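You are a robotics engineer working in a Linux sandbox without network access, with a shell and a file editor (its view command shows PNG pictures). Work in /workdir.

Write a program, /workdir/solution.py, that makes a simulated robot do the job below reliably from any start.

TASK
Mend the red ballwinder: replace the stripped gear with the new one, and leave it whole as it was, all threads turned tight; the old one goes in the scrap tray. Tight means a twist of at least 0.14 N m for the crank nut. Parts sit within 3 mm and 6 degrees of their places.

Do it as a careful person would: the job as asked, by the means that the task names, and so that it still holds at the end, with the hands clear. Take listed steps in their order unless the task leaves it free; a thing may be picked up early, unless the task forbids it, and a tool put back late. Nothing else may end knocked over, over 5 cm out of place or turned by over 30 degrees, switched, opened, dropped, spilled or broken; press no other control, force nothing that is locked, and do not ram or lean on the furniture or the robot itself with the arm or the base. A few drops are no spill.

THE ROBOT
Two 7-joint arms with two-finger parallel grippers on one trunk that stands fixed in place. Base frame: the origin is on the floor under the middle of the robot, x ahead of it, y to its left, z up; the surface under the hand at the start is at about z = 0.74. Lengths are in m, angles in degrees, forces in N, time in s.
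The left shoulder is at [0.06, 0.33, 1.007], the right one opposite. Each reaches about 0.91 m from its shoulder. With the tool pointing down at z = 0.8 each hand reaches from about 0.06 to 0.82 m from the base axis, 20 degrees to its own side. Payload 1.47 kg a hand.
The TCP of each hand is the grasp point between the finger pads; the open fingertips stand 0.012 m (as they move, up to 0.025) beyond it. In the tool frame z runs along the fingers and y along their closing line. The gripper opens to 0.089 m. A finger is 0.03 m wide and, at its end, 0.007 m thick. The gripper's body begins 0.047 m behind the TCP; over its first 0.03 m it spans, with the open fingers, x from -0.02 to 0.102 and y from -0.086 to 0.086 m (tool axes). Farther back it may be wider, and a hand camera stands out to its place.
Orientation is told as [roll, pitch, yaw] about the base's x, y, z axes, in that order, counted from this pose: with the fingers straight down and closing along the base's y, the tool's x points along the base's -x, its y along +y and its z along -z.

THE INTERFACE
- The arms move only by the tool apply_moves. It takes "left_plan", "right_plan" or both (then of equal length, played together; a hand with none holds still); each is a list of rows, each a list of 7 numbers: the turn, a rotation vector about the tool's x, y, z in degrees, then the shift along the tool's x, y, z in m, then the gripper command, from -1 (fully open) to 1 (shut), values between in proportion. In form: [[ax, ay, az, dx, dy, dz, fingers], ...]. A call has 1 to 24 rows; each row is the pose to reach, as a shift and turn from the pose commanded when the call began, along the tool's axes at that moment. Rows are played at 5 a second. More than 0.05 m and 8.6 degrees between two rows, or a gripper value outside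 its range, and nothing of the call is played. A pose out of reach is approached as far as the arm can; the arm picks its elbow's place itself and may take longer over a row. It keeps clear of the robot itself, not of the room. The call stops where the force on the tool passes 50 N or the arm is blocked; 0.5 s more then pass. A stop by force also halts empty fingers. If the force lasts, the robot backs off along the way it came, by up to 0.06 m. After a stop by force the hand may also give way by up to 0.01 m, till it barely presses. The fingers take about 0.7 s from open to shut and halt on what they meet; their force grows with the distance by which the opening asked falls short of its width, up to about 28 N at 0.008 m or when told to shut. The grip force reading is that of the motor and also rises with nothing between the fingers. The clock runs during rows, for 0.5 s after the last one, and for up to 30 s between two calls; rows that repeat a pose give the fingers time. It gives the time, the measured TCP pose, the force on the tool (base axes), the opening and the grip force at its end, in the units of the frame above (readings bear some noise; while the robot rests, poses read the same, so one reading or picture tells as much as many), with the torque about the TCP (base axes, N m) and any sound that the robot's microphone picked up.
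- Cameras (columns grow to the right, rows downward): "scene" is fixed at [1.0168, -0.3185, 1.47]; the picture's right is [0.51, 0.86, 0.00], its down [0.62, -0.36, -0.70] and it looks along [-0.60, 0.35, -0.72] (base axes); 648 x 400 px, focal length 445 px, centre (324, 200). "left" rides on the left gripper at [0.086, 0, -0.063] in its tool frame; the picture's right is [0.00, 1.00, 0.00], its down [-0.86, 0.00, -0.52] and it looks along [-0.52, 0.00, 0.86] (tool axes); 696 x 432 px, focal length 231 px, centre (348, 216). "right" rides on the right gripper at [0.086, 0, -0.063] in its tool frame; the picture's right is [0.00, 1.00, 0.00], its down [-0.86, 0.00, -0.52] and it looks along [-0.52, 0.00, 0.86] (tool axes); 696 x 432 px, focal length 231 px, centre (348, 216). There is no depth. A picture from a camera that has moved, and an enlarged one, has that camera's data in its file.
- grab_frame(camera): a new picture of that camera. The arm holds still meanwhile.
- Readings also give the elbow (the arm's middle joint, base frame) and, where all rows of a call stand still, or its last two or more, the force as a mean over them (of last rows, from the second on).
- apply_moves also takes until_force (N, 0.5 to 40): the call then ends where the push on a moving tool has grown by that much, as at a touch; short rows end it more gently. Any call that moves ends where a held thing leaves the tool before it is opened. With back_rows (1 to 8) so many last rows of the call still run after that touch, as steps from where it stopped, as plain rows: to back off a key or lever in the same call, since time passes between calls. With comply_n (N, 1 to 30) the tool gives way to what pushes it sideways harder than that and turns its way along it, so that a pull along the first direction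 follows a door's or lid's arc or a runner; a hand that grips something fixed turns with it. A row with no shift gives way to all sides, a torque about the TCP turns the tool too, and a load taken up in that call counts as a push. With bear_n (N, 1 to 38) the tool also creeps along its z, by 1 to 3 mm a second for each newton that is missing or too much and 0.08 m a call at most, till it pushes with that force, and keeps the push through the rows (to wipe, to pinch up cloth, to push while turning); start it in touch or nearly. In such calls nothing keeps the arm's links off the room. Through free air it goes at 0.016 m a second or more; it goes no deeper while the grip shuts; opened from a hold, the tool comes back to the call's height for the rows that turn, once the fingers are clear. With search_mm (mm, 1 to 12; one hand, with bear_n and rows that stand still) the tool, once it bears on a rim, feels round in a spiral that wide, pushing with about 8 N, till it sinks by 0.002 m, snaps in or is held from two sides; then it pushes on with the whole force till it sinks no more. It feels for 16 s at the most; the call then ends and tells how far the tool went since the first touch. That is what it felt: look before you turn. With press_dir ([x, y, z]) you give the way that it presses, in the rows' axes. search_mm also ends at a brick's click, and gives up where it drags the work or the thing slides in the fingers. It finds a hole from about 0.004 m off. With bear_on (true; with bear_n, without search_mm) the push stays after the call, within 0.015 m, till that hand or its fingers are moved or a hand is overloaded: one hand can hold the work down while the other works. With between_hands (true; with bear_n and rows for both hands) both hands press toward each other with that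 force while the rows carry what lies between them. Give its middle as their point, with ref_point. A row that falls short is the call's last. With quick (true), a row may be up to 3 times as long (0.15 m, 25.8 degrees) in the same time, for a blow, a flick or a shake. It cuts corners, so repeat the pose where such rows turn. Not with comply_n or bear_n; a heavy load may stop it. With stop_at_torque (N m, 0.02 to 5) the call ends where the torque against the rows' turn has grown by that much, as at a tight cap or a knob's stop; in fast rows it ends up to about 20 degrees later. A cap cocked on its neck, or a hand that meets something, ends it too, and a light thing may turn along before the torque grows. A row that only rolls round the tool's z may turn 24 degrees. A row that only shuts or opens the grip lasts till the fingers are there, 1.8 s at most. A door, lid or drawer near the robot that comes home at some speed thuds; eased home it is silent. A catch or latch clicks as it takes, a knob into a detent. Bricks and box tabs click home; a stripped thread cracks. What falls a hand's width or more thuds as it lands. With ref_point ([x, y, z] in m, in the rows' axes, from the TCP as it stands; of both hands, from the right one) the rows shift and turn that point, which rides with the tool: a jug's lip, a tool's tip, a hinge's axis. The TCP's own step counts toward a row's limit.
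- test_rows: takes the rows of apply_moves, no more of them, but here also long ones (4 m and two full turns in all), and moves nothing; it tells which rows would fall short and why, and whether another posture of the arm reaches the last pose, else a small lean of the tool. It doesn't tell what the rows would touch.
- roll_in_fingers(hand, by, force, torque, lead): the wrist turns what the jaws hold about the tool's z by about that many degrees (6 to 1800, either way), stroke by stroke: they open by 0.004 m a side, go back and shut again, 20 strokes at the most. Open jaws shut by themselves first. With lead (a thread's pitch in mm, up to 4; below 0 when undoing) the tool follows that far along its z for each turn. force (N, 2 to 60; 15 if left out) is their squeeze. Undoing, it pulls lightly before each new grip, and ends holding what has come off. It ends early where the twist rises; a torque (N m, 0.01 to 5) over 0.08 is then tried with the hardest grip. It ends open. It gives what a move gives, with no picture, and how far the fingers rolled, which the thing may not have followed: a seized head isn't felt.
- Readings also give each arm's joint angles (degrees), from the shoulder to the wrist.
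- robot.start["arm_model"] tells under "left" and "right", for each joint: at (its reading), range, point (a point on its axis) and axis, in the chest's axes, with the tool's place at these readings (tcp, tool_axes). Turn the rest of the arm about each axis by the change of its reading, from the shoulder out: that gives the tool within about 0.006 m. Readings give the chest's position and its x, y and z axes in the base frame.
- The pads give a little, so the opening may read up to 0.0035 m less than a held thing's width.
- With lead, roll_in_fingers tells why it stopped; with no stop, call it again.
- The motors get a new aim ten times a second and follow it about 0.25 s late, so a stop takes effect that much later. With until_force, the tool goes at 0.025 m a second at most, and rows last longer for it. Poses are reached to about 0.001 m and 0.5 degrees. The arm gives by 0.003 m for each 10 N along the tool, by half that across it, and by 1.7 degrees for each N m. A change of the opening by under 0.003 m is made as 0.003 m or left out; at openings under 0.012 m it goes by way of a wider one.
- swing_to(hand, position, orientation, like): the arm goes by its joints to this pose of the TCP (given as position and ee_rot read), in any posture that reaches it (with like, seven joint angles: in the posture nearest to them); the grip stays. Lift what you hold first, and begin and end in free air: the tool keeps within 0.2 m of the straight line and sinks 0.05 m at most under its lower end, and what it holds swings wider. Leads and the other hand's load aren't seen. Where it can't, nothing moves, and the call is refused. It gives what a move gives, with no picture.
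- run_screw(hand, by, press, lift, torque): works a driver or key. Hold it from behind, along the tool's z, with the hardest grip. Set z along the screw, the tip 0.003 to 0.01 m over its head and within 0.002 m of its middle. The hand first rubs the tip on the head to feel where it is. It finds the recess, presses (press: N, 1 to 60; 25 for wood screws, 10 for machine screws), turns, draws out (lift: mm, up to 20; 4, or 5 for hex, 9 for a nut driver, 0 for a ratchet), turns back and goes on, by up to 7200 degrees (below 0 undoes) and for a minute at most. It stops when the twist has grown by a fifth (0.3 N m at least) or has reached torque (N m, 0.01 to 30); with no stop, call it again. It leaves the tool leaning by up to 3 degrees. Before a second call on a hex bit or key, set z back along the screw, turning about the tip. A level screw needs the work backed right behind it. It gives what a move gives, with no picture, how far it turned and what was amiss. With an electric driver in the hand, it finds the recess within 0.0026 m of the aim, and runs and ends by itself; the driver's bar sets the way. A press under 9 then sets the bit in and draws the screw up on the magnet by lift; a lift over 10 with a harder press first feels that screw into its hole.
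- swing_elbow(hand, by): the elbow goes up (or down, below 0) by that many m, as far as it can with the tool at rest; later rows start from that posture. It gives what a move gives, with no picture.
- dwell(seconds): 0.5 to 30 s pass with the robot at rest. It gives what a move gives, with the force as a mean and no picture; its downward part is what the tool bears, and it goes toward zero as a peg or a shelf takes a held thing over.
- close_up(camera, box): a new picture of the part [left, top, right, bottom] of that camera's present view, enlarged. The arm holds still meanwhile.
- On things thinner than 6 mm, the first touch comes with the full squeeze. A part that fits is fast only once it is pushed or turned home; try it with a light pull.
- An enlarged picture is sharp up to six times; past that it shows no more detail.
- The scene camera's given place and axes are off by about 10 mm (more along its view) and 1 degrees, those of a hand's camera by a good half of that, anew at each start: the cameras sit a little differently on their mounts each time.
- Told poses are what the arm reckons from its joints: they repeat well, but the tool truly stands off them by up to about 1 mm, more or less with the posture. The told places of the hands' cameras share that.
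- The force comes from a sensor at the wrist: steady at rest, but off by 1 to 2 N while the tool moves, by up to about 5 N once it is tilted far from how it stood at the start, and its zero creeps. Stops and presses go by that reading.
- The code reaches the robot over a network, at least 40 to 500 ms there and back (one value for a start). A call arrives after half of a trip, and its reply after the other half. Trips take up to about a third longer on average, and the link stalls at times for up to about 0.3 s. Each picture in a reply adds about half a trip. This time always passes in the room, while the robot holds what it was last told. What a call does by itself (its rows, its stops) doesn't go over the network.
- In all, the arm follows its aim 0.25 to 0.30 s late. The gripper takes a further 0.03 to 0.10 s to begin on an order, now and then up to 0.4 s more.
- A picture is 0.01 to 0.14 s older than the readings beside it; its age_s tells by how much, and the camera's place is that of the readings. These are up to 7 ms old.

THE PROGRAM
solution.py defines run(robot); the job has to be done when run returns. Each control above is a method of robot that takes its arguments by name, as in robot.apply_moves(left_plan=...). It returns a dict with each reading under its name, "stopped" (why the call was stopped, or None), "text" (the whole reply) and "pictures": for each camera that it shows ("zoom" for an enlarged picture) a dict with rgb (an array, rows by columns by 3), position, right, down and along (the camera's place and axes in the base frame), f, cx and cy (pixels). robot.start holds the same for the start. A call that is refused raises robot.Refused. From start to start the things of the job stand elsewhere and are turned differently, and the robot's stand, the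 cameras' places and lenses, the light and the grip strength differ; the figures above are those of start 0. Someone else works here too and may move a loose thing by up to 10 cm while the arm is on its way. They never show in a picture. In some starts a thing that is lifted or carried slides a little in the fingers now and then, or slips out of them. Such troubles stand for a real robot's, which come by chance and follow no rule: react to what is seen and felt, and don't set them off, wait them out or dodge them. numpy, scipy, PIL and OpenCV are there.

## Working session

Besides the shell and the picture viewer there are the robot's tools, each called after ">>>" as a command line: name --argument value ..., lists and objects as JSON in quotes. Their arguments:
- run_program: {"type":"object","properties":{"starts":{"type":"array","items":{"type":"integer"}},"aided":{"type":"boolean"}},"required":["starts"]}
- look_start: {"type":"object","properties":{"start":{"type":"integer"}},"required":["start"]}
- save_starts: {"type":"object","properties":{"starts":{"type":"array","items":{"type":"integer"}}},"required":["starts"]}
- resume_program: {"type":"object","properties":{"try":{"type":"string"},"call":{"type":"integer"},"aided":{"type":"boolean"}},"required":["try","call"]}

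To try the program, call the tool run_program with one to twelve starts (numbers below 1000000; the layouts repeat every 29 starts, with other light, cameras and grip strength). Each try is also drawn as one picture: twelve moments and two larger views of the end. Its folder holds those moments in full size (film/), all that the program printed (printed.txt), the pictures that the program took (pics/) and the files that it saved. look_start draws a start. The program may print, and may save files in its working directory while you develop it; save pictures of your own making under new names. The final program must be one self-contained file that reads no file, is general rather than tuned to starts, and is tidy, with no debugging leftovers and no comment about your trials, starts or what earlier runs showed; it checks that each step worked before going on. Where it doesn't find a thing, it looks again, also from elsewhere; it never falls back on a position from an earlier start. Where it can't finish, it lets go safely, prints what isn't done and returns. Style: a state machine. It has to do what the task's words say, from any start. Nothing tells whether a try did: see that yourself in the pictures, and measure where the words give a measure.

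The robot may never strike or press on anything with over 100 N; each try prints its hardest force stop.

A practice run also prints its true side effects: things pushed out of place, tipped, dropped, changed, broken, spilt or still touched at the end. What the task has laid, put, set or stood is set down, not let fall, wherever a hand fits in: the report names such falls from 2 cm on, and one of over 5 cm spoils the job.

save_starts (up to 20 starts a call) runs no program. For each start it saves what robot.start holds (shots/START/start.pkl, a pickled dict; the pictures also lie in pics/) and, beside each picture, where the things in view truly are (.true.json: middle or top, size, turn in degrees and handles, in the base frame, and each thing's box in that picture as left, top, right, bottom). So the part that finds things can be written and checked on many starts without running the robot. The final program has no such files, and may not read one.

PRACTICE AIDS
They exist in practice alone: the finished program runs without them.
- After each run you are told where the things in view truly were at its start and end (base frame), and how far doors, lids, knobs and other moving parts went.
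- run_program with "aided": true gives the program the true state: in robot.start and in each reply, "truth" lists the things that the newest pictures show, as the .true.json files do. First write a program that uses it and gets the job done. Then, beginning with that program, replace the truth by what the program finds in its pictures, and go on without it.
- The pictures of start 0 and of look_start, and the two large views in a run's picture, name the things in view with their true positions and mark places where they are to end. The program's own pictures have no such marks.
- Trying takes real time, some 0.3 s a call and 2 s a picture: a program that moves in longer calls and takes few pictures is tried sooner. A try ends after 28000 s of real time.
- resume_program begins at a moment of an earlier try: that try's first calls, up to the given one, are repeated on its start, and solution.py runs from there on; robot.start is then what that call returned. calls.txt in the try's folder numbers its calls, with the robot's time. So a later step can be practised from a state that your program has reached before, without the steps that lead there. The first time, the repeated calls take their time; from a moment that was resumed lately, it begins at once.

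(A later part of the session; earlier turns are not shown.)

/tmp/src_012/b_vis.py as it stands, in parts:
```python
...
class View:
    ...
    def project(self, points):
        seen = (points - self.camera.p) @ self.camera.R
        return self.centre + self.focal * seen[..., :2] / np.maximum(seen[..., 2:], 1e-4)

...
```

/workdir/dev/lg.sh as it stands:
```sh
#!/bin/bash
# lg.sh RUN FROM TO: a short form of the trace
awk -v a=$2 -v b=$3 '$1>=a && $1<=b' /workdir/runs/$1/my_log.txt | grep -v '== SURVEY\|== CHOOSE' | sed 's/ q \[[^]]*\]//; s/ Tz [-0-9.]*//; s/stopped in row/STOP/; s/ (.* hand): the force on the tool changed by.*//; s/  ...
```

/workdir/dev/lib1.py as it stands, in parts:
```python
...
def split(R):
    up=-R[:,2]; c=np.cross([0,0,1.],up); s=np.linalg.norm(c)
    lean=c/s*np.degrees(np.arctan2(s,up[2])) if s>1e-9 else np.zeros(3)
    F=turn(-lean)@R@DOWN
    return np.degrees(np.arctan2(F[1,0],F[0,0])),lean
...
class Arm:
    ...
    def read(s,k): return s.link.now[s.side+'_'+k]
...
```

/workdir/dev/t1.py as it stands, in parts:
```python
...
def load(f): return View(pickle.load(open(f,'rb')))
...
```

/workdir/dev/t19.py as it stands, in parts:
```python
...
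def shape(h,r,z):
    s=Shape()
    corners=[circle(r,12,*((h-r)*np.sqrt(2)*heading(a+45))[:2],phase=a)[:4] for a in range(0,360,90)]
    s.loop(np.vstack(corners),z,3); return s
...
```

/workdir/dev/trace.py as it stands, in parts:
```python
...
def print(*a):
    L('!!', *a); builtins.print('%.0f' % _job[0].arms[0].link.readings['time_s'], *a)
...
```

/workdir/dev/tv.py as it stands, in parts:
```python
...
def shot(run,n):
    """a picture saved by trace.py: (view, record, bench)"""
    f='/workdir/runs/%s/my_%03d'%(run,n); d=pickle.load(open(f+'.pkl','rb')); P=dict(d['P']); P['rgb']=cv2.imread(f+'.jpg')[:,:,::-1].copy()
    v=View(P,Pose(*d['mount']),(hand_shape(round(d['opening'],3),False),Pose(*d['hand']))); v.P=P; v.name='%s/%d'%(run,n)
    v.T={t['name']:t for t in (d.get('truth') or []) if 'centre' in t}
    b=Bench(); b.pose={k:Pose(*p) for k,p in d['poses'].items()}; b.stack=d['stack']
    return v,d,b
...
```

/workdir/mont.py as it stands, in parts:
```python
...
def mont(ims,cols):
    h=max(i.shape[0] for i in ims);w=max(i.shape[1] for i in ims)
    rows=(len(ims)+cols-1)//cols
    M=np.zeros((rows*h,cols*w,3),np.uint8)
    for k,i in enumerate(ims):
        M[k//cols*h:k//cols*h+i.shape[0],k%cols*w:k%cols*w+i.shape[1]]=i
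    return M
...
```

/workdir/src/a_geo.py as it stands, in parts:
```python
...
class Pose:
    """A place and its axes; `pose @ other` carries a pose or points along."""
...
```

```bash
cd /workdir && cat > dev/dd.py <<'E'
exec(open('/workdir/dev/tv.py').read())
TRUE = {'nut': 'crank nut', 'crank': 'ballwinder crank', 'guard': 'gear guard', 'old gear': 'stripped gear', 'new gear': 'new gear'}
def drops(pattern='015_start*'):
    out=[]
    for run in sorted(glob.glob('/workdir/runs/'+pattern)):
        for l in open(run+'/my_log.txt'):
            w=l.split()
            if 'DROPPED' in w: out.append(dict(run=run.split('/')[-1],name=l.split('DROPPED ')[1].split(' [')[0],pics=[]))
            if 'DATA' in w:
                out[-1]['pics'].append((w[-5],int(w[-4]))); out[-1]['near']=np.array([float(x) for x in w[-3:]])
    return out
E
cat > /tmp/a.py <<'E'
exec(open('/workdir/dev/dd.py').read())
D=drops()
for nm in ('nut','crank'):
  ims=[]
  for d in D:
    if d['name']!=nm: continue
    c=[n for k,n in d['pics'] if k=='close'] or [n for k,n in d['pics'] if k=='wide']
    if not c: continue
    v,r,b=shot(d['run'],c[0]); t=v.T.get(TRUE[nm])
    print(d['run'],nm,t and {k:t[k] for k in t if k not in('name','box')})
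    im=cv2.resize(v.P['rgb'][:,:,::-1].copy(),None,fx=.55,fy=.55,interpolation=cv2.INTER_AREA); cv2.putText(im,v.name,(3,14),0,.5,(0,255,0),1); ims.append(im)
  cv2.imwrite('/tmp/%s.png'%nm,mont(ims,4))
E
python3 /tmp/a.py
```

```text
015_start11 nut {'centre': [0.643, -0.034, 0.818], 'size': [0.026, 0.026, 0.015], 'yaw': 152.0, 'tilt': 0, 'foot_top_z': [0.81, 0.825]}
015_start13 nut {'centre': [0.556, 0.074, 0.747], 'size': [0.026, 0.026, 0.015], 'yaw': 135.0, 'tilt': 0, 'foot_top_z': [0.74, 0.755]}
015_start15 nut {'centre': [0.588, -0.035, 0.818], 'size': [0.026, 0.026, 0.015], 'yaw': 98.0, 'tilt': 0, 'foot_top_z': [0.81, 0.825]}
015_start17 nut {'centre': [0.514, 0.02, 0.747], 'size': [0.026, 0.026, 0.015], 'yaw': -22.0, 'tilt': 180, 'foot_top_z': [0.74, 0.755]}
015_start18 nut None
015_start2 nut {'centre': [0.497, -0.027, 0.753], 'size': [0.026, 0.026, 0.015], 'yaw': 20.0, 'tilt': 90, 'foot_top_z': [0.736, 0.77]}
015_start4 nut {'centre': [0.671, -0.014, 0.818], 'size': [0.026, 0.026, 0.015], 'yaw': 95.0, 'tilt': 0, 'foot_top_z': [0.81, 0.825]}
015_start5 nut {'centre': [0.583, -0.031, 0.747], 'size': [0.026, 0.026, 0.015], 'yaw': -146.0, 'tilt': 180, 'foot_top_z': [0.74, 0.755]}
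015_start6 nut {'centre': [0.666, 0.048, 0.747], 'size': [0.026, 0.026, 0.015], 'yaw': 176.0, 'tilt': 0, 'foot_top_z': [0.74, 0.755]}
015_start7 nut {'centre': [0.474, -0.049, 0.753], 'size': [0.026, 0.026, 0.015], 'yaw': 55.0, 'tilt': 90, 'foot_top_z': [0.738, 0.768]}
015_start9 nut {'centre': [0.607, -0.082, 0.817], 'size': [0.026, 0.026, 0.015], 'yaw': -103.0, 'tilt': 0, 'foot_top_z': [0.81, 0.825]}
015_start11 crank {'centre': [0.759, 0.0, 0.753], 'size': [0.032, 0.07, 0.049], 'yaw': -15.0, 'tilt': 90, 'foot_top_z': [0.732, 0.774]}
015_start13 crank {'centre': [0.581, 0.036, 0.75], 'size': [0.032, 0.07, 0.049], 'yaw': 147.0, 'tilt': 147, 'foot_top_z': [0.709, 0.791]}
015_start15 crank {'centre': [0.605, -0.045, 0.81], 'size': [0.032, 0.07, 0.049], 'yaw': 58.0, 'tilt': 6, 'foot_top_z': [0.782, 0.838]}
015_start17 crank {'centre': [0.531, 0.129, 0.75], 'size': [0.032, 0.07, 0.049], 'yaw': -109.0, 'tilt': 147, 'foot_top_z': [0.709, 0.791]}
015_start18 crank None
015_start2 crank {'centre': [0.459, -0.072, 0.753], 'size': [0.032, 0.07, 0.049], 'yaw': -150.0, 'tilt': 92, 'foot_top_z': [0.731, 0.775]}
015_start4 crank {'centre': [0.69, -0.024, 0.817], 'size': [0.032, 0.07, 0.049], 'yaw': 59.0, 'tilt': 20, 'foot_top_z': [0.781, 0.853]}
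015_start5 crank {'centre': [0.785, -0.014, 0.753], 'size': [0.032, 0.07, 0.049], 'yaw': -161.0, 'tilt': 92, 'foot_top_z': [0.731, 0.775]}
015_start6 crank {'centre': [0.881, 0.125, 0.753], 'size': [0.032, 0.07, 0.049], 'yaw': 64.0, 'tilt': 92, 'foot_top_z': [0.731, 0.775]}
015_start7 crank {'centre': [0.526, -0.04, 0.771], 'size': [0.032, 0.07, 0.049], 'yaw': -96.0, 'tilt': 88, 'foot_top_z': [0.732, 0.809]}
015_start9 crank {'centre': [0.624, -0.087, 0.81], 'size': [0.032, 0.07, 0.049], 'yaw': 72.0, 'tilt': 5, 'foot_top_z': [0.782, 0.838]}
```

View /tmp/nut.png

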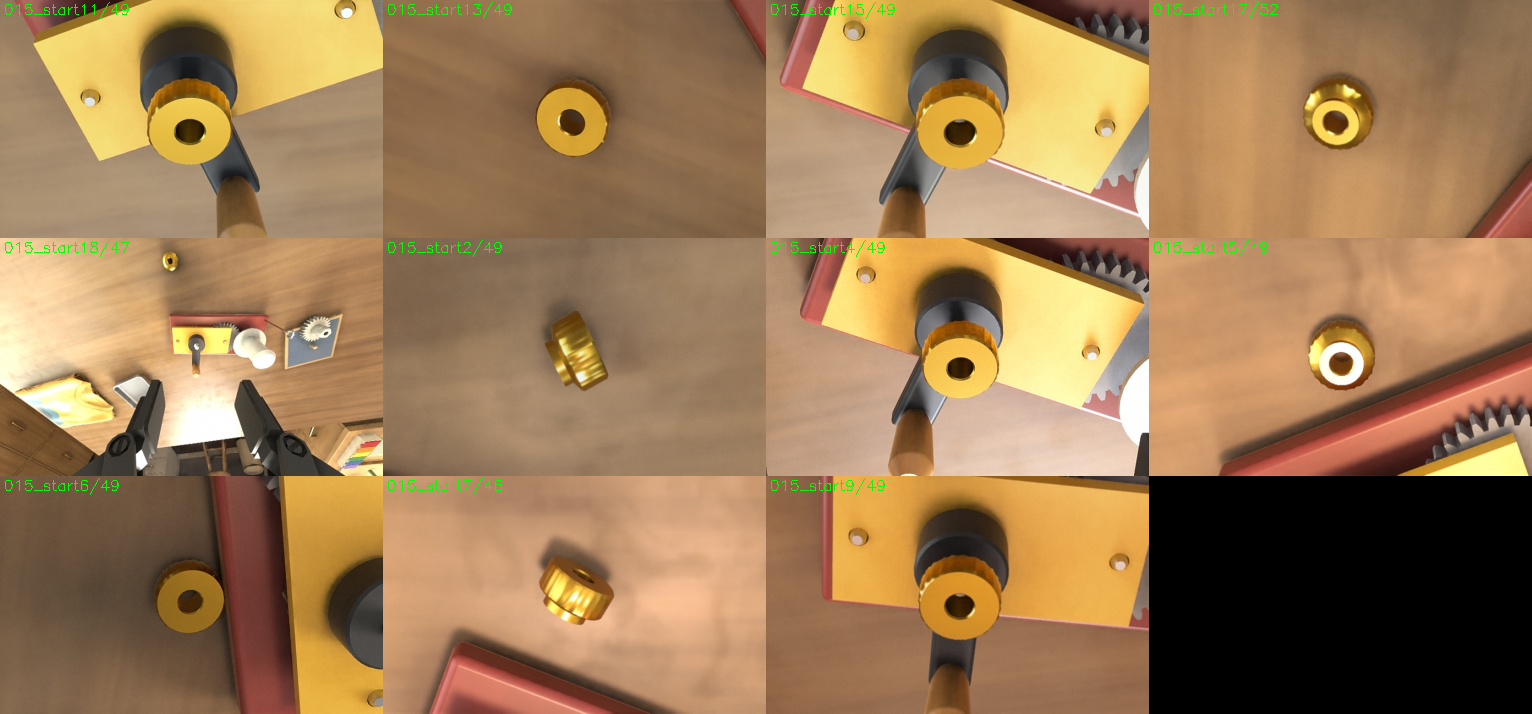

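View /tmp/crank.png

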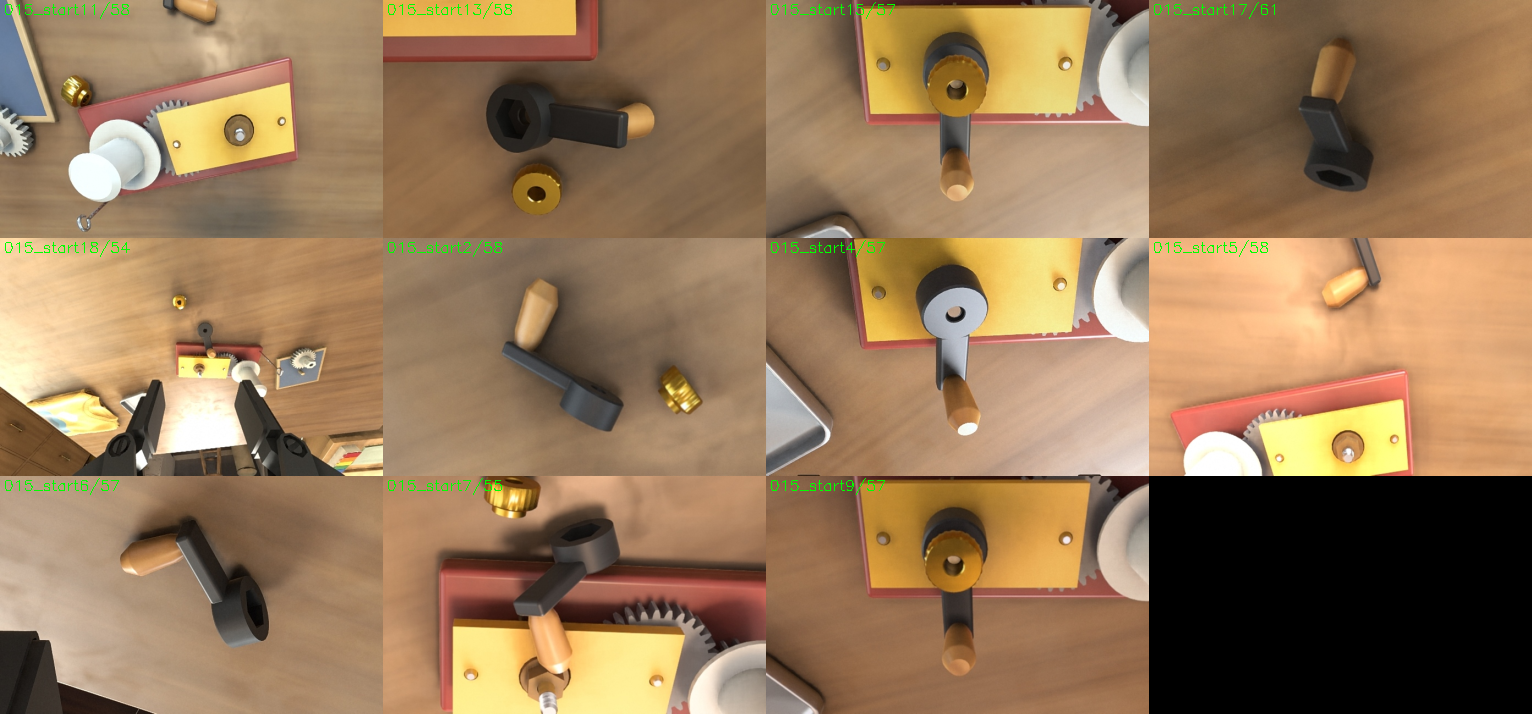

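```bash
cd /workdir && cat > /tmp/a.py <<'E'
exec(open('/workdir/dev/dd.py').read())
D=drops()
ims=[]
for d in D:
    nm=d['name']
    if nm in('nut','crank'): continue
    c=[n for k,n in d['pics'] if k=='close'] or [n for k,n in d['pics'] if k=='wide']
    if not c: continue
    v,r,b=shot(d['run'],c[0]); t=v.T.get(TRUE[nm])
    print(d['run'],nm,t and {k:t[k] for k in t if k in('centre','tilt')})
    im=cv2.resize(v.P['rgb'][:,:,::-1].copy(),None,fx=.44,fy=.44,interpolation=cv2.INTER_AREA); cv2.putText(im,v.name+nm,(3,14),0,.5,(0,255,0),1); ims.append(im)
cv2.imwrite('/tmp/g.png',mont(ims,5))
E
python3 /tmp/a.py; grep -h "slipped\|left the tool" runs/010*/my_log.txt runs/012*/my_log.txt | cut -c1-160 | head -20
```

```text
015_start11 guard {'centre': [0.567, -0.06, 0.744], 'tilt': 0}
015_start11 new gear {'centre': [0.711, 0.113, 0.756], 'tilt': 0}
015_start13 guard {'centre': [0.571, 0.124, 0.744], 'tilt': 180}
015_start13 new gear {'centre': [0.62, 0.106, 0.764], 'tilt': 0}
015_start14 new gear {'centre': [0.533, 0.163, 0.756], 'tilt': 0}
015_start15 new gear {'centre': [0.485, 0.028, 0.756], 'tilt': 0}
015_start17 guard {'centre': [0.649, 0.061, 0.78], 'tilt': 0}
015_start17 new gear {'centre': [0.792, -0.019, 0.756], 'tilt': 0}
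015_start18 new gear None
015_start2 guard {'centre': [0.568, -0.07, 0.782], 'tilt': 44}
015_start4 new gear {'centre': [0.66, 0.262, 0.765], 'tilt': 0}
015_start5 guard {'centre': [0.651, -0.019, 0.78], 'tilt': 0}
015_start5 new gear {'centre': [0.837, 0.007, 0.756], 'tilt': 0}
015_start6 guard {'centre': [0.637, 0.064, 0.755], 'tilt': 11}
015_start7 new gear {'centre': [0.421, -0.041, 0.756], 'tilt': 0}
015_start9 new gear {'centre': [0.564, 0.109, 0.756], 'tilt': 0}
  322.2        apply l 3 {'until_force': 10} [689.0 104.2 853.8] yaw -144.1 lean (0.7 0.2) w 0.0 F [-0.3, -0.6, 0.7] Tz 0.020 q [22, 47, -4, 67, 2, 66, 54] stop
  322.2 !! UNSCREW: the nut slipped out of the fingers
  787.2        apply l 21  [500.8 169.5 1020.2] yaw -0.0 lean (0.2 0.1) w 0.0 F [-0.4, 0.4, 0.5] Tz 0.030 q [2, -1, 17, 109, 0, 71, -160] heard: thud | stopped 
  787.2 !! SEARCH: the left hand was stopped: stopped in row 21 (left hand): the held thing left the tool; the commanded pose is now the measured one
  607.4        apply r 4  [539.6 -0.1 795.0] yaw -45.1 lean (-0.4 -0.5) w 0.0 F [-0.7, 0.5, -0.1] Tz -0.010 q [33, 33, 0, 100, -1, 45, -99] stopped in row 4 (ri
  607.4 !! PICK: the right hand was stopped: stopped in row 4 (right hand): the held thing left the tool; the commanded pose is now the measured one
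  628.6        apply r 12  [654.2 -3.8 847.3] yaw -39.3 lean (0.5 -0.4) w 0.0 F [-0.3, 0.5, 0.1] Tz -0.010 q [26, 48, 3, 65, -2, 65, -110] stopped in row 10 (ri
  628.6 !! FIT: the right hand was stopped: stopped in row 10 (right hand): the held thing left the tool; the commanded pose is now the measured one
  393.9        apply l 8 {'until_force': 10} [666.3 -16.9 847.1] yaw 20.1 lean (1.4 -5.8) w 0.0 F [-0.2, 0.7, -0.2] Tz -0.010 q [32, 50, -1, 63, -3, 62, -127] s
  393.9 !! PICK: the crank slipped out of the fingers
  337.9        apply l 13  [474.1 -114.4 842.3] yaw 80.6 lean (-0.3 -0.4) w 0.0 F [0.3, 0.4, -0.1] Tz 0.010 q [43, 33, 3, 91, -2, 54, -50] stopped in row 7 (lef
  337.9 !! PUT_DOWN: the left hand was stopped: stopped in row 7 (left hand): the held thing left the tool; the commanded pose is now the measured onegrep: runs/010*/my_log.txt: No such file or directory
```

View /tmp/g.png

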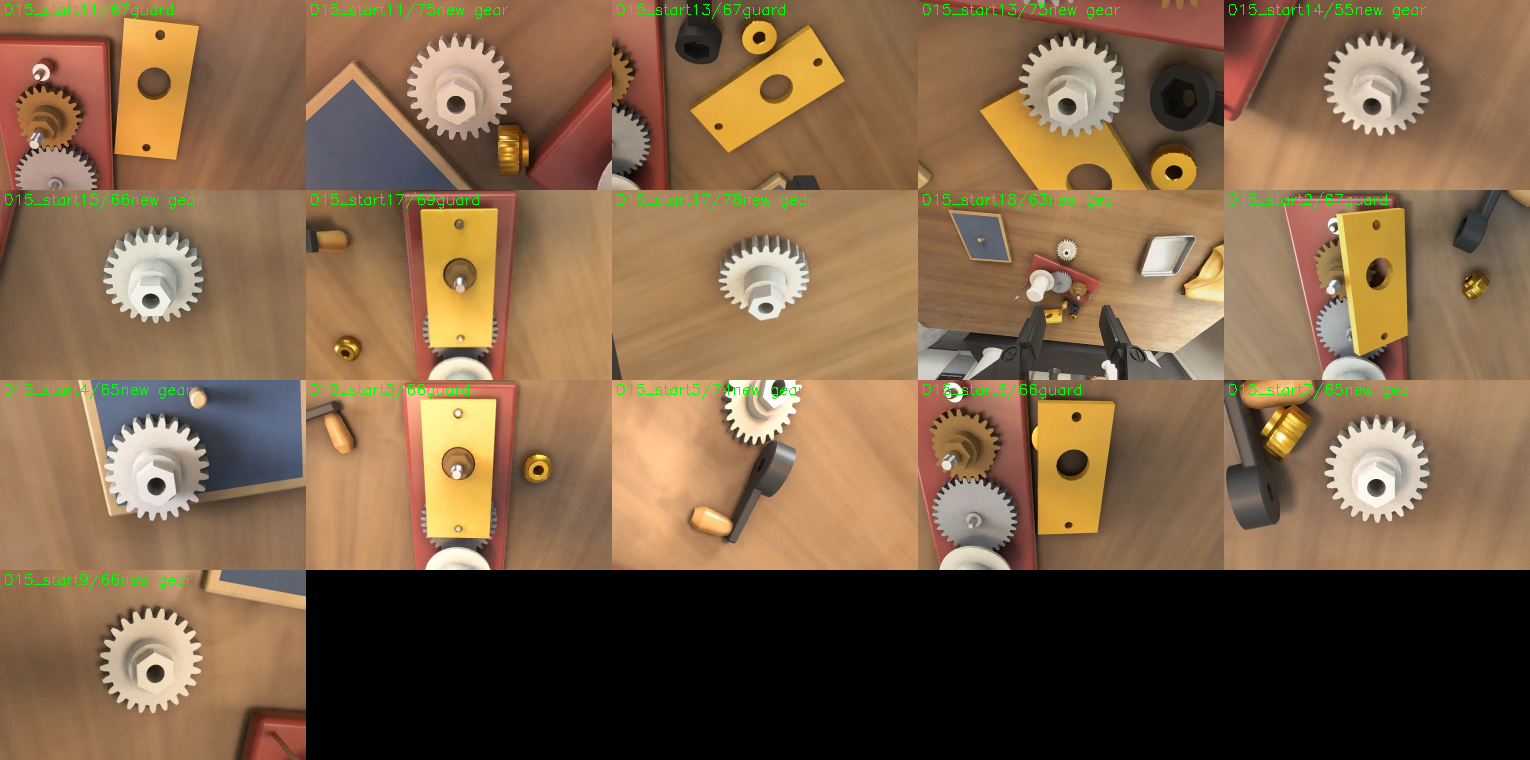

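```bash
cd /workdir && cat > /tmp/a.py <<'E'
exec(open('/workdir/dev/dd.py').read())
def sil(v,things):
    m=np.zeros(v.image.shape[:2],np.uint8)
    for s,p in things:
        for c,_,_ in s.solids:
            cv2.fillConvexPoly(m,cv2.convexHull(np.clip(v.project(p@c),-3000,3000).astype(np.int32)),1)
    return m
def feat(im):
    l=np.log(im+8); return np.stack([l[...,0]-l[...,1],l[...,2]-l[...,1],l[...,1]],-1)
import collections
S=collections.defaultdict(list)
for run in sorted(glob.glob('/workdir/runs/01[25]_start*')):
    run=run.split('/')[-1]; seen=set()
    for f in sorted(glob.glob('/workdir/runs/%s/my_*.pkl'%run)):
        n=int(f[-7:-4]); d=pickle.load(open(f,'rb'))
        if d['held'] and d['P']['f']>300 and d['part'] not in seen:
            seen.add(d['part']); v,d,b=shot(run,n); k=KINDS[d['part']]
            m=cv2.erode(sil(v,[(k.shape,Pose(*d['hand'])@Pose(*d['held']))])&~sil(v,[v.fingers]),np.ones((15,15),np.uint8))>0
            if m.sum()>100: S[d['part']].append(np.percentile(feat(v.image)[m],[20,50,80],axis=0).T.ravel())
        if d['P']['f']<300 and d['side'] not in seen:
            seen.add(d['side']); v,d,b=shot(run,n); S['table'].append(np.percentile(feat(v.image)[50:250,200:500].reshape(-1,3),[20,50,80],axis=0).T.ravel())
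for k,a in S.items():
    a=np.array(a); print(k,len(a)); print('  min',a.min(0).round(2)); print('  med',np.median(a,0).round(2)); print('  max',a.max(0).round(2))
E
python3 /tmp/a.py
```

```text
table 48
  min [ 0.1   0.16  0.18 -0.38 -0.34 -0.31  4.4   4.72  4.82]
  med [ 0.21  0.25  0.27 -0.32 -0.28 -0.24  4.75  4.91  5.03]
  max [ 0.32  0.34  0.36 -0.26 -0.23 -0.1   4.99  5.19  5.3 ]
nut 22
  min [ 0.17  0.18  0.42 -1.62 -1.19 -1.11  3.66  3.92  4.12]
  med [ 0.26  0.29  0.54 -1.38 -1.01 -0.93  4.13  4.51  4.66]
  max [ 0.34  0.36  0.59 -1.15 -0.82 -0.73  4.51  5.04  5.29]
crank 23
  min [-0.01  0.    0.26 -0.84 -0.47 -0.26  3.16  3.68  4.14]
  med [ 0.02  0.1   0.35 -0.48 -0.11 -0.04  3.63  4.1   4.52]
  max [ 0.16  0.32  0.47 -0.42 -0.01  0.02  4.28  4.87  5.31]
guard 17
  min [ 0.06  0.17  0.21 -1.13 -1.05 -0.86  4.41  4.76  5.01]
  med [ 0.24  0.27  0.29 -1.01 -0.93 -0.65  4.68  5.01  5.21]
  max [ 0.31  0.34  0.38 -0.9  -0.71 -0.26  4.85  5.38  5.49]
old gear 10
  min [ 0.18  0.2   0.23 -0.56 -0.52 -0.49  3.33  3.61  3.85]
  med [ 0.24  0.26  0.29 -0.5  -0.46 -0.4   3.86  4.25  4.46]
  max [ 0.32  0.33  0.36 -0.46 -0.42 -0.39  4.32  4.64  4.83]
new gear 15
  min [-0.06 -0.04 -0.04 -0.17 -0.15 -0.13  4.    4.39  4.66]
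  med [ 0.01  0.02  0.05 -0.07 -0.05 -0.04  4.38  4.76  4.95]
  max [ 0.08  0.1   0.12 -0.02  0.02  0.03  5.06  5.27  5.41]
```

```bash
cd /workdir && grep -n "roll_\|^ *[0-9.]* *nut \|!!\|== " runs/015_start14/my_log.txt | sed 's/ q \[[^]]*\]//; s/   */ /g' | cut -c1-260 | head -30; echo; grep "roll_\|^ *[0-9.]* *nut \|!!" runs/012_start16/my_log.txt | sed 's/ q \[[^]]*\]//; s/   */ /g' | cut -c1-250 | head -40
```

```text
1: 0.0 == SURVEY None ['old gear', 'guard', 'crank', 'nut'] real 0 cpu 0
63: 69.9 == SEARCH None ['old gear', 'guard', 'crank', 'nut'] real 118 cpu 10
96: 115.9 !! can't find the tray
97: 115.9 == SURVEY None ['old gear', 'guard', 'crank', 'nut'] real 188 cpu 11
98: 115.9 == SEARCH None ['old gear', 'guard', 'crank', 'nut'] real 188 cpu 11
131: 158.9 !! can't find the tray
132: 158.9 == SURVEY None ['old gear', 'guard', 'crank', 'nut'] real 260 cpu 11
133: 158.9 == SEARCH None ['old gear', 'guard', 'crank', 'nut'] real 260 cpu 11
166: 201.5 !! can't find the tray
167: 201.5 == UNSCREW nut ['old gear', 'guard', 'crank', 'nut'] real 327 cpu 12
176: 207.8 nut [-0.2 -0.4 -0.4] yaw 0.0 lean (-0.9 0.6) True
194: 218.5 nut [-0.2 -0.7 -0.7] yaw -0.0 lean (-0.7 0.4) True
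201: 229.4 roll_ r 0 {'by': -40, 'force': 22, 'lead': -1.25, 'torque': 0.5} [617.8 57.5 832.4] yaw 18.3 lean (-0.1 -0.3) w 38.4 F [0.3, 0.2, 0.2] Tz 0.010 fingers rolled: -40.0 | strokes: 1
207: 229.4 nut [0.3 -0.6 -0.4] yaw 0.0 lean (-0.5 -0.6) True
209: 302.8 roll_ r 0 {'by': -800, 'force': 22, 'lead': -1.25, 'torque': 0.5} [617.6 56.4 835.2] yaw -81.7 lean (0.0 -1.0) w 38.4 F [0.4, 0.1, -0.1] Tz 0.010 fingers rolled: -800.0 | strokes: 6
215: 302.8 nut [-0.7 -0.6 1.8] yaw -0.0 lean (-0.8 0.5) True
218: 368.6 roll_ r 0 {'by': -800, 'force': 22, 'lead': -1.25, 'torque': 0.5} [617.3 57.2 837.4] yaw -1.6 lean (1.0 -0.7) w 38.4 F [0.0, 0.2, -0.2] Tz 0.000 fingers rolled: -800.0 | strokes: 6
224: 368.6 nut [0.1 -0.8 5.1] yaw -0.0 lean (-0.9 -0.0) True
227: 432.1 roll_ r 0 {'by': -800, 'force': 22, 'lead': -1.25, 'torque': 0.5} [617.8 57.2 839.5] yaw 28.1 lean (0.3 0.6) w 38.4 F [0.3, 0.2, -0.4] Tz 0.010 fingers rolled: -750.0 | strokes: 5
233: 432.1 nut [0.4 -0.9 6.8] yaw -0.0 lean (-0.5 -0.5) True
235: 484.8 roll_ r 0 {'by': -500, 'force': 22, 'lead': -1.25, 'torque': 0.5} [617.6 57.6 841.1] yaw -12.5 lean (0.3 1.2) w 38.1 F [0.4, 0.3, 0.1] Tz 0.000 fingers rolled: -500.0 | strokes: 4
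241: 484.8 nut [0.0 -0.8 6.8] yaw 0.0 lean (-0.8 -0.1) True
244: 539.3 roll_ r 0 {'by': -500, 'force': 22, 'lead': -1.25, 'torque': 0.5} [618.4 57.2 841.3] yaw -52.9 lean (0.1 1.0) w 38.9 F [0.5, 0.4, -0.6] Tz 0.010 fingers rolled: -500.0 | strokes: 4
245: 539.3 !! nut the nut doesn't come off
246: 539.3 == PICK crank ['old gear', 'guard', 'crank', 'nut'] real 1286 cpu 14
255: 543.2 nut [0.0 -0.7 6.9] yaw 0.0 lean (-0.7 0.1) True
268: 552.9 !! crank the crank binds on the spindle
272: 555.3 !! crank the right hand was stopped: the hand fell short
273: 555.3 == PICK guard ['old gear', 'guard', 'nut'] real 1319 cpu 15
285: 569.0 nut [0.1 -0.6 6.9] yaw 0.1 lean (-0.7 0.1) True

 125.5 nut [0.6 -0.1 -0.7] yaw -0.0 lean (0.2 -1.5) True
 133.2 nut [1.0 -0.4 -1.0] yaw -0.0 lean (-0.4 -1.2) True
 146.7 roll_ r 0 {'by': -40, 'force': 22, 'lead': -1.25, 'torque': 0.5} [609.0 67.2 832.0] yaw 21.8 lean (0.1 -0.5) w 38.4 F [0.4, 0.0, 0.4] Tz 0.010 fingers rolled: -40.0 | strokes: 1
 146.7 nut [0.9 0.3 -0.7] yaw 0.0 lean (0.4 -0.6) True
 212.1 roll_ r 0 {'by': -800, 'force': 22, 'lead': -1.25, 'torque': 0.5} [609.1 67.0 832.6] yaw 21.4 lean (0.7 0.2) w 38.4 F [0.2, 0.0, 0.4] Tz 0.000 fingers rolled: -720.0 | strokes: 5
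 212.1 nut [1.3 0.5 0.9] yaw 0.0 lean (0.2 -0.8) True
 276.6 roll_ r 0 {'by': -800, 'force': 22, 'lead': -1.25, 'torque': 0.5} [609.3 67.2 836.4] yaw 31.6 lean (-0.3 0.4) w 38.4 F [0.1, -0.3, 0.3] Tz -0.020 fingers rolled: -730.0 | strokes: 5
 276.6 nut [1.0 0.6 4.0] yaw 0.0 lean (0.6 -0.5) True
 345.4 roll_ r 0 {'by': -800, 'force': 22, 'lead': -1.25, 'torque': 0.5} [609.8 67.0 843.8] yaw 31.5 lean (-0.9 0.3) w 25.2 F [0.0, 0.0, -0.1] Tz -0.010 fingers rolled: -720.0 | strokes: 5 | stopped: it has come off its thread and is still held
 623.0 !! PICK: the nut isn't where it was
 692.4 roll_ r 0 {'by': 360, 'force': 22, 'lead': 1.25, 'torque': 0.22} [609.5 67.0 838.9] yaw 161.4 lean (0.9 0.8) w 38.4 F [0.1, -0.4, 0.3] Tz 0.010 fingers rolled: 360.0 | strokes: 4
 692.4 nut [-0.5 0.0 5.6] yaw -104.8 lean (-0.2 0.4) True
 755.2 roll_ r 0 {'by': 860.0, 'force': 22, 'lead': 1.25, 'torque': 0.22} [609.6 66.8 837.9] yaw -159.4 lean (0.4 1.1) w 38.4 F [0.2, -0.1, 0.4] Tz 0.010 fingers rolled: 860.0 | strokes: 7
 755.2 nut [-0.4 -0.3 2.6] yaw -104.8 lean (-0.4 -0.1) True
 809.9 roll_ r 0 {'by': 839.6417316642534, 'force': 22, 'lead': 1.25, 'torque': 0.22} [609.6 67.0 833.5] yaw 80.9 lean (0.4 -0.4) w 38.4 F [0.0, -0.2, 0.3] Tz 0.020 fingers rolled: 840.0 | strokes: 6
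 809.9 nut [0.2 0.5 -0.2] yaw -104.9 lean (0.2 -0.1) True
 834.1 roll_ r 0 {'by': 140.0, 'force': 22, 'lead': 1.25, 'torque': 0.22} [608.9 67.3 832.7] yaw 162.0 lean (0.2 -0.3) w 38.4 F [0.0, -0.5, 0.3] Tz 0.000 fingers rolled: 96.0 | strokes: 3 | stopped: the twist at the wrist rose to the torque asked for
 834.1 nut [-0.8 0.5 -0.9] yaw -0.0 lean (0.3 0.5) True
 840.1 nut [-0.2 0.4 0.1] yaw 0.0 lean (0.8 0.7) True
 855.4 !! Done: the new gear is in, the nut is tight and the old gear is in the tray.
```

```bash
cd /workdir && dev/lg.sh 015_start14 543 580 230 | head -40; ls runs/015_start14 | grep -v "^my_" ; cat runs/015_start14/printed.txt | tail -20
```

```text
 543.2 apply r 1 [617.5 58.1 866.3] yaw -6.5 lean (-0.1 0.3) w 43.7 F [0.7, 0.3, -0.3] 
 543.2 pic 048 right [617.5 58.1 866.3] yaw -6.5 lean (-0.1 0.3)
 543.2 recognise winder 0.775 [617.3 57.4 739.7] yaw 83.4 lean (-0.0 0.0)
 543.2 fit 048 nut 4 0.848
 543.2 fit 048 crank 7 0.842
 543.2 stack True [617.3 57.4 739.7] yaw 83.4 lean (-0.0 0.0)
 543.2 nut [0.0 -0.7 6.9] yaw 0.0 lean (-0.7 0.1) True
 543.2 crank [-0.1 0.9 0.8] yaw 0.1 lean (6.7 0.3) True
 543.2 grip right [-0.5 -0.0 -29.6] yaw 90.0 lean (0.0 6.0) -> table
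 544.5 apply r 1 [617.9 57.6 847.3] yaw -6.5 lean (-0.1 0.7) w 43.7 F [0.2, 0.1, -0.1] 
 547.1 apply r 10 {'uf': 5} [617.5 57.9 816.0] yaw -6.5 lean (-0.1 0.8) w 43.7 F [0.5, 0.4, -0.1] 
 547.9 apply r 1 [617.3 56.9 816.1] yaw -6.5 lean (-0.1 0.8) w 43.7 F [0.4, 0.0, -0.1] 
 548.7 apply r 1 [617.2 57.8 816.2] yaw -6.5 lean (-0.1 0.8) w 43.7 F [0.4, 0.0, -0.3] 
 550.0 apply r 1 [617.3 57.8 816.1] yaw -6.5 lean (-0.1 0.8) w 31.6 F [0.6, 0.3, 0.0] 
 550.0 pic 049 right [617.3 57.8 816.1] yaw -6.5 lean (-0.1 0.8)
 550.0 fit 049 crank 45 0.595
 550.0 held crank [-0.1 -0.1 -29.2] yaw 90.0 lean (-0.2 4.7)
 551.5 apply r 2 {'uf': 10} [615.2 57.8 819.9] yaw -6.5 lean (-0.5 -4.9) w 31.6 F [0.9, 0.1, -0.7] 
 552.9 apply r 8 {'uf': 10} [616.5 59.3 831.6] yaw -6.5 lean
 552.9 !! crank the crank binds on the spindle
 552.9 DROPPED crank [619.1 59.1 802.5] yaw 83.6 lean (0.1 -0.6)
 554.5 apply r 1 [616.3 59.3 831.6] yaw -6.5 lean (-0.2 -5.2) w 59.6 F [0.5, 0.2, -0.3] 
 555.3 apply r 1 [615.1 57.7 842.9] yaw -6.5 lean (-0.1 -4.7) w 59.6 F [0.8, 0.5, -0.5] 
 555.3 !! crank the right hand was stopped: the hand fell short
 555.3 == PICK guard ['old gear', 'guard', 'nut']
 555.3 grip left [-10.0 0.0 -24.0] yaw 0.0 lean (0.0 0.0) -> table
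 558.9 apply r 13 [605.0 51.1 960.5] yaw -7.5 lean (-0.3 0.0) w 59.6 F [0.5, 0.1, 0.0] 
 562.0 swing r 0 [381.0 -359.9 1077.2] yaw -55.5 lean (-0.1 0.1) w 59.6 F [0.3, 0.2, -0.3] 
 564.0 swing l 0 [618.8 65.3 960.2] yaw 83.1 lean (0.1 -0.1) w 88.8 F [0.7, -0.3, 0.2] 
 568.0 apply l 13 [618.1 69.3 848.8] yaw 83.7 lean (-0.1 0.1) w 88.8 F [1.1, 0.0, 0.5] 
 569.0 apply l 1 [617.5 69.7 849.0] yaw 83.7 lean (-0.1 0.0) w 66.1 F [1.2, -0.2, 0.3] 
 569.0 pic 050 left [617.5 69.7 849.0] yaw 83.7 lean (-0.1 0.0)
 569.0 fit 050 winder 3 0.642
 569.0 recognise winder 0.642 [616.5 56.9 740.2] yaw 82.7 lean (-0.0 -0.0)
 569.0 fit 050 nut 4 0.084
 569.0 stack False [616.5 56.8 740.2] yaw 82.6 lean (-0.0 0.0)
 569.0 nut [0.1 -0.6 6.9] yaw 0.1 lean (-0.7 0.1) True
 569.0 guard [0.1 0.0 0.0] yaw 0.1 lean (-0.0 0.0) True
 569.0 !! guard the winder isn't where it was
 569.0 == PICK old gear ['old gear', 'guard', 'nut']
calls.txt
film
film.png
pics
printed.txt
solution.py
539 nut the nut doesn't come off
553 crank the crank binds on the spindle
555 crank the right hand was stopped: the hand fell short
569 guard the winder isn't where it was
n pick
    held = self.straddle()
  File "solution.py", line 1213, in straddle
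    arm, held = self.plan_grip(self.arms)
                ~~~~~~~~~~~~~~^^^^^^^^^^^
  File "solution.py", line 1507, in g
    r = f(self, *a, **k)
  File "solution.py", line 1186, in plan_grip
    placements, best = self.placements(destination), (np.inf, None, None)
                       ~~~~~~~~~~~~~~~^^^^^^^^^^^^^
  File "solution.py", line 1155, in placements
    spots = [bench.pose["tray"] @ [x, y, TRAY_FLOOR] for x in (0, -0.01, 0.01) for y in (0, -0.01, 0.01)]
             ~~~~~~~~~~^^^^^^^^
KeyError: 'tray'

589 new gear the left hand was stopped: the held thing left the tool
```

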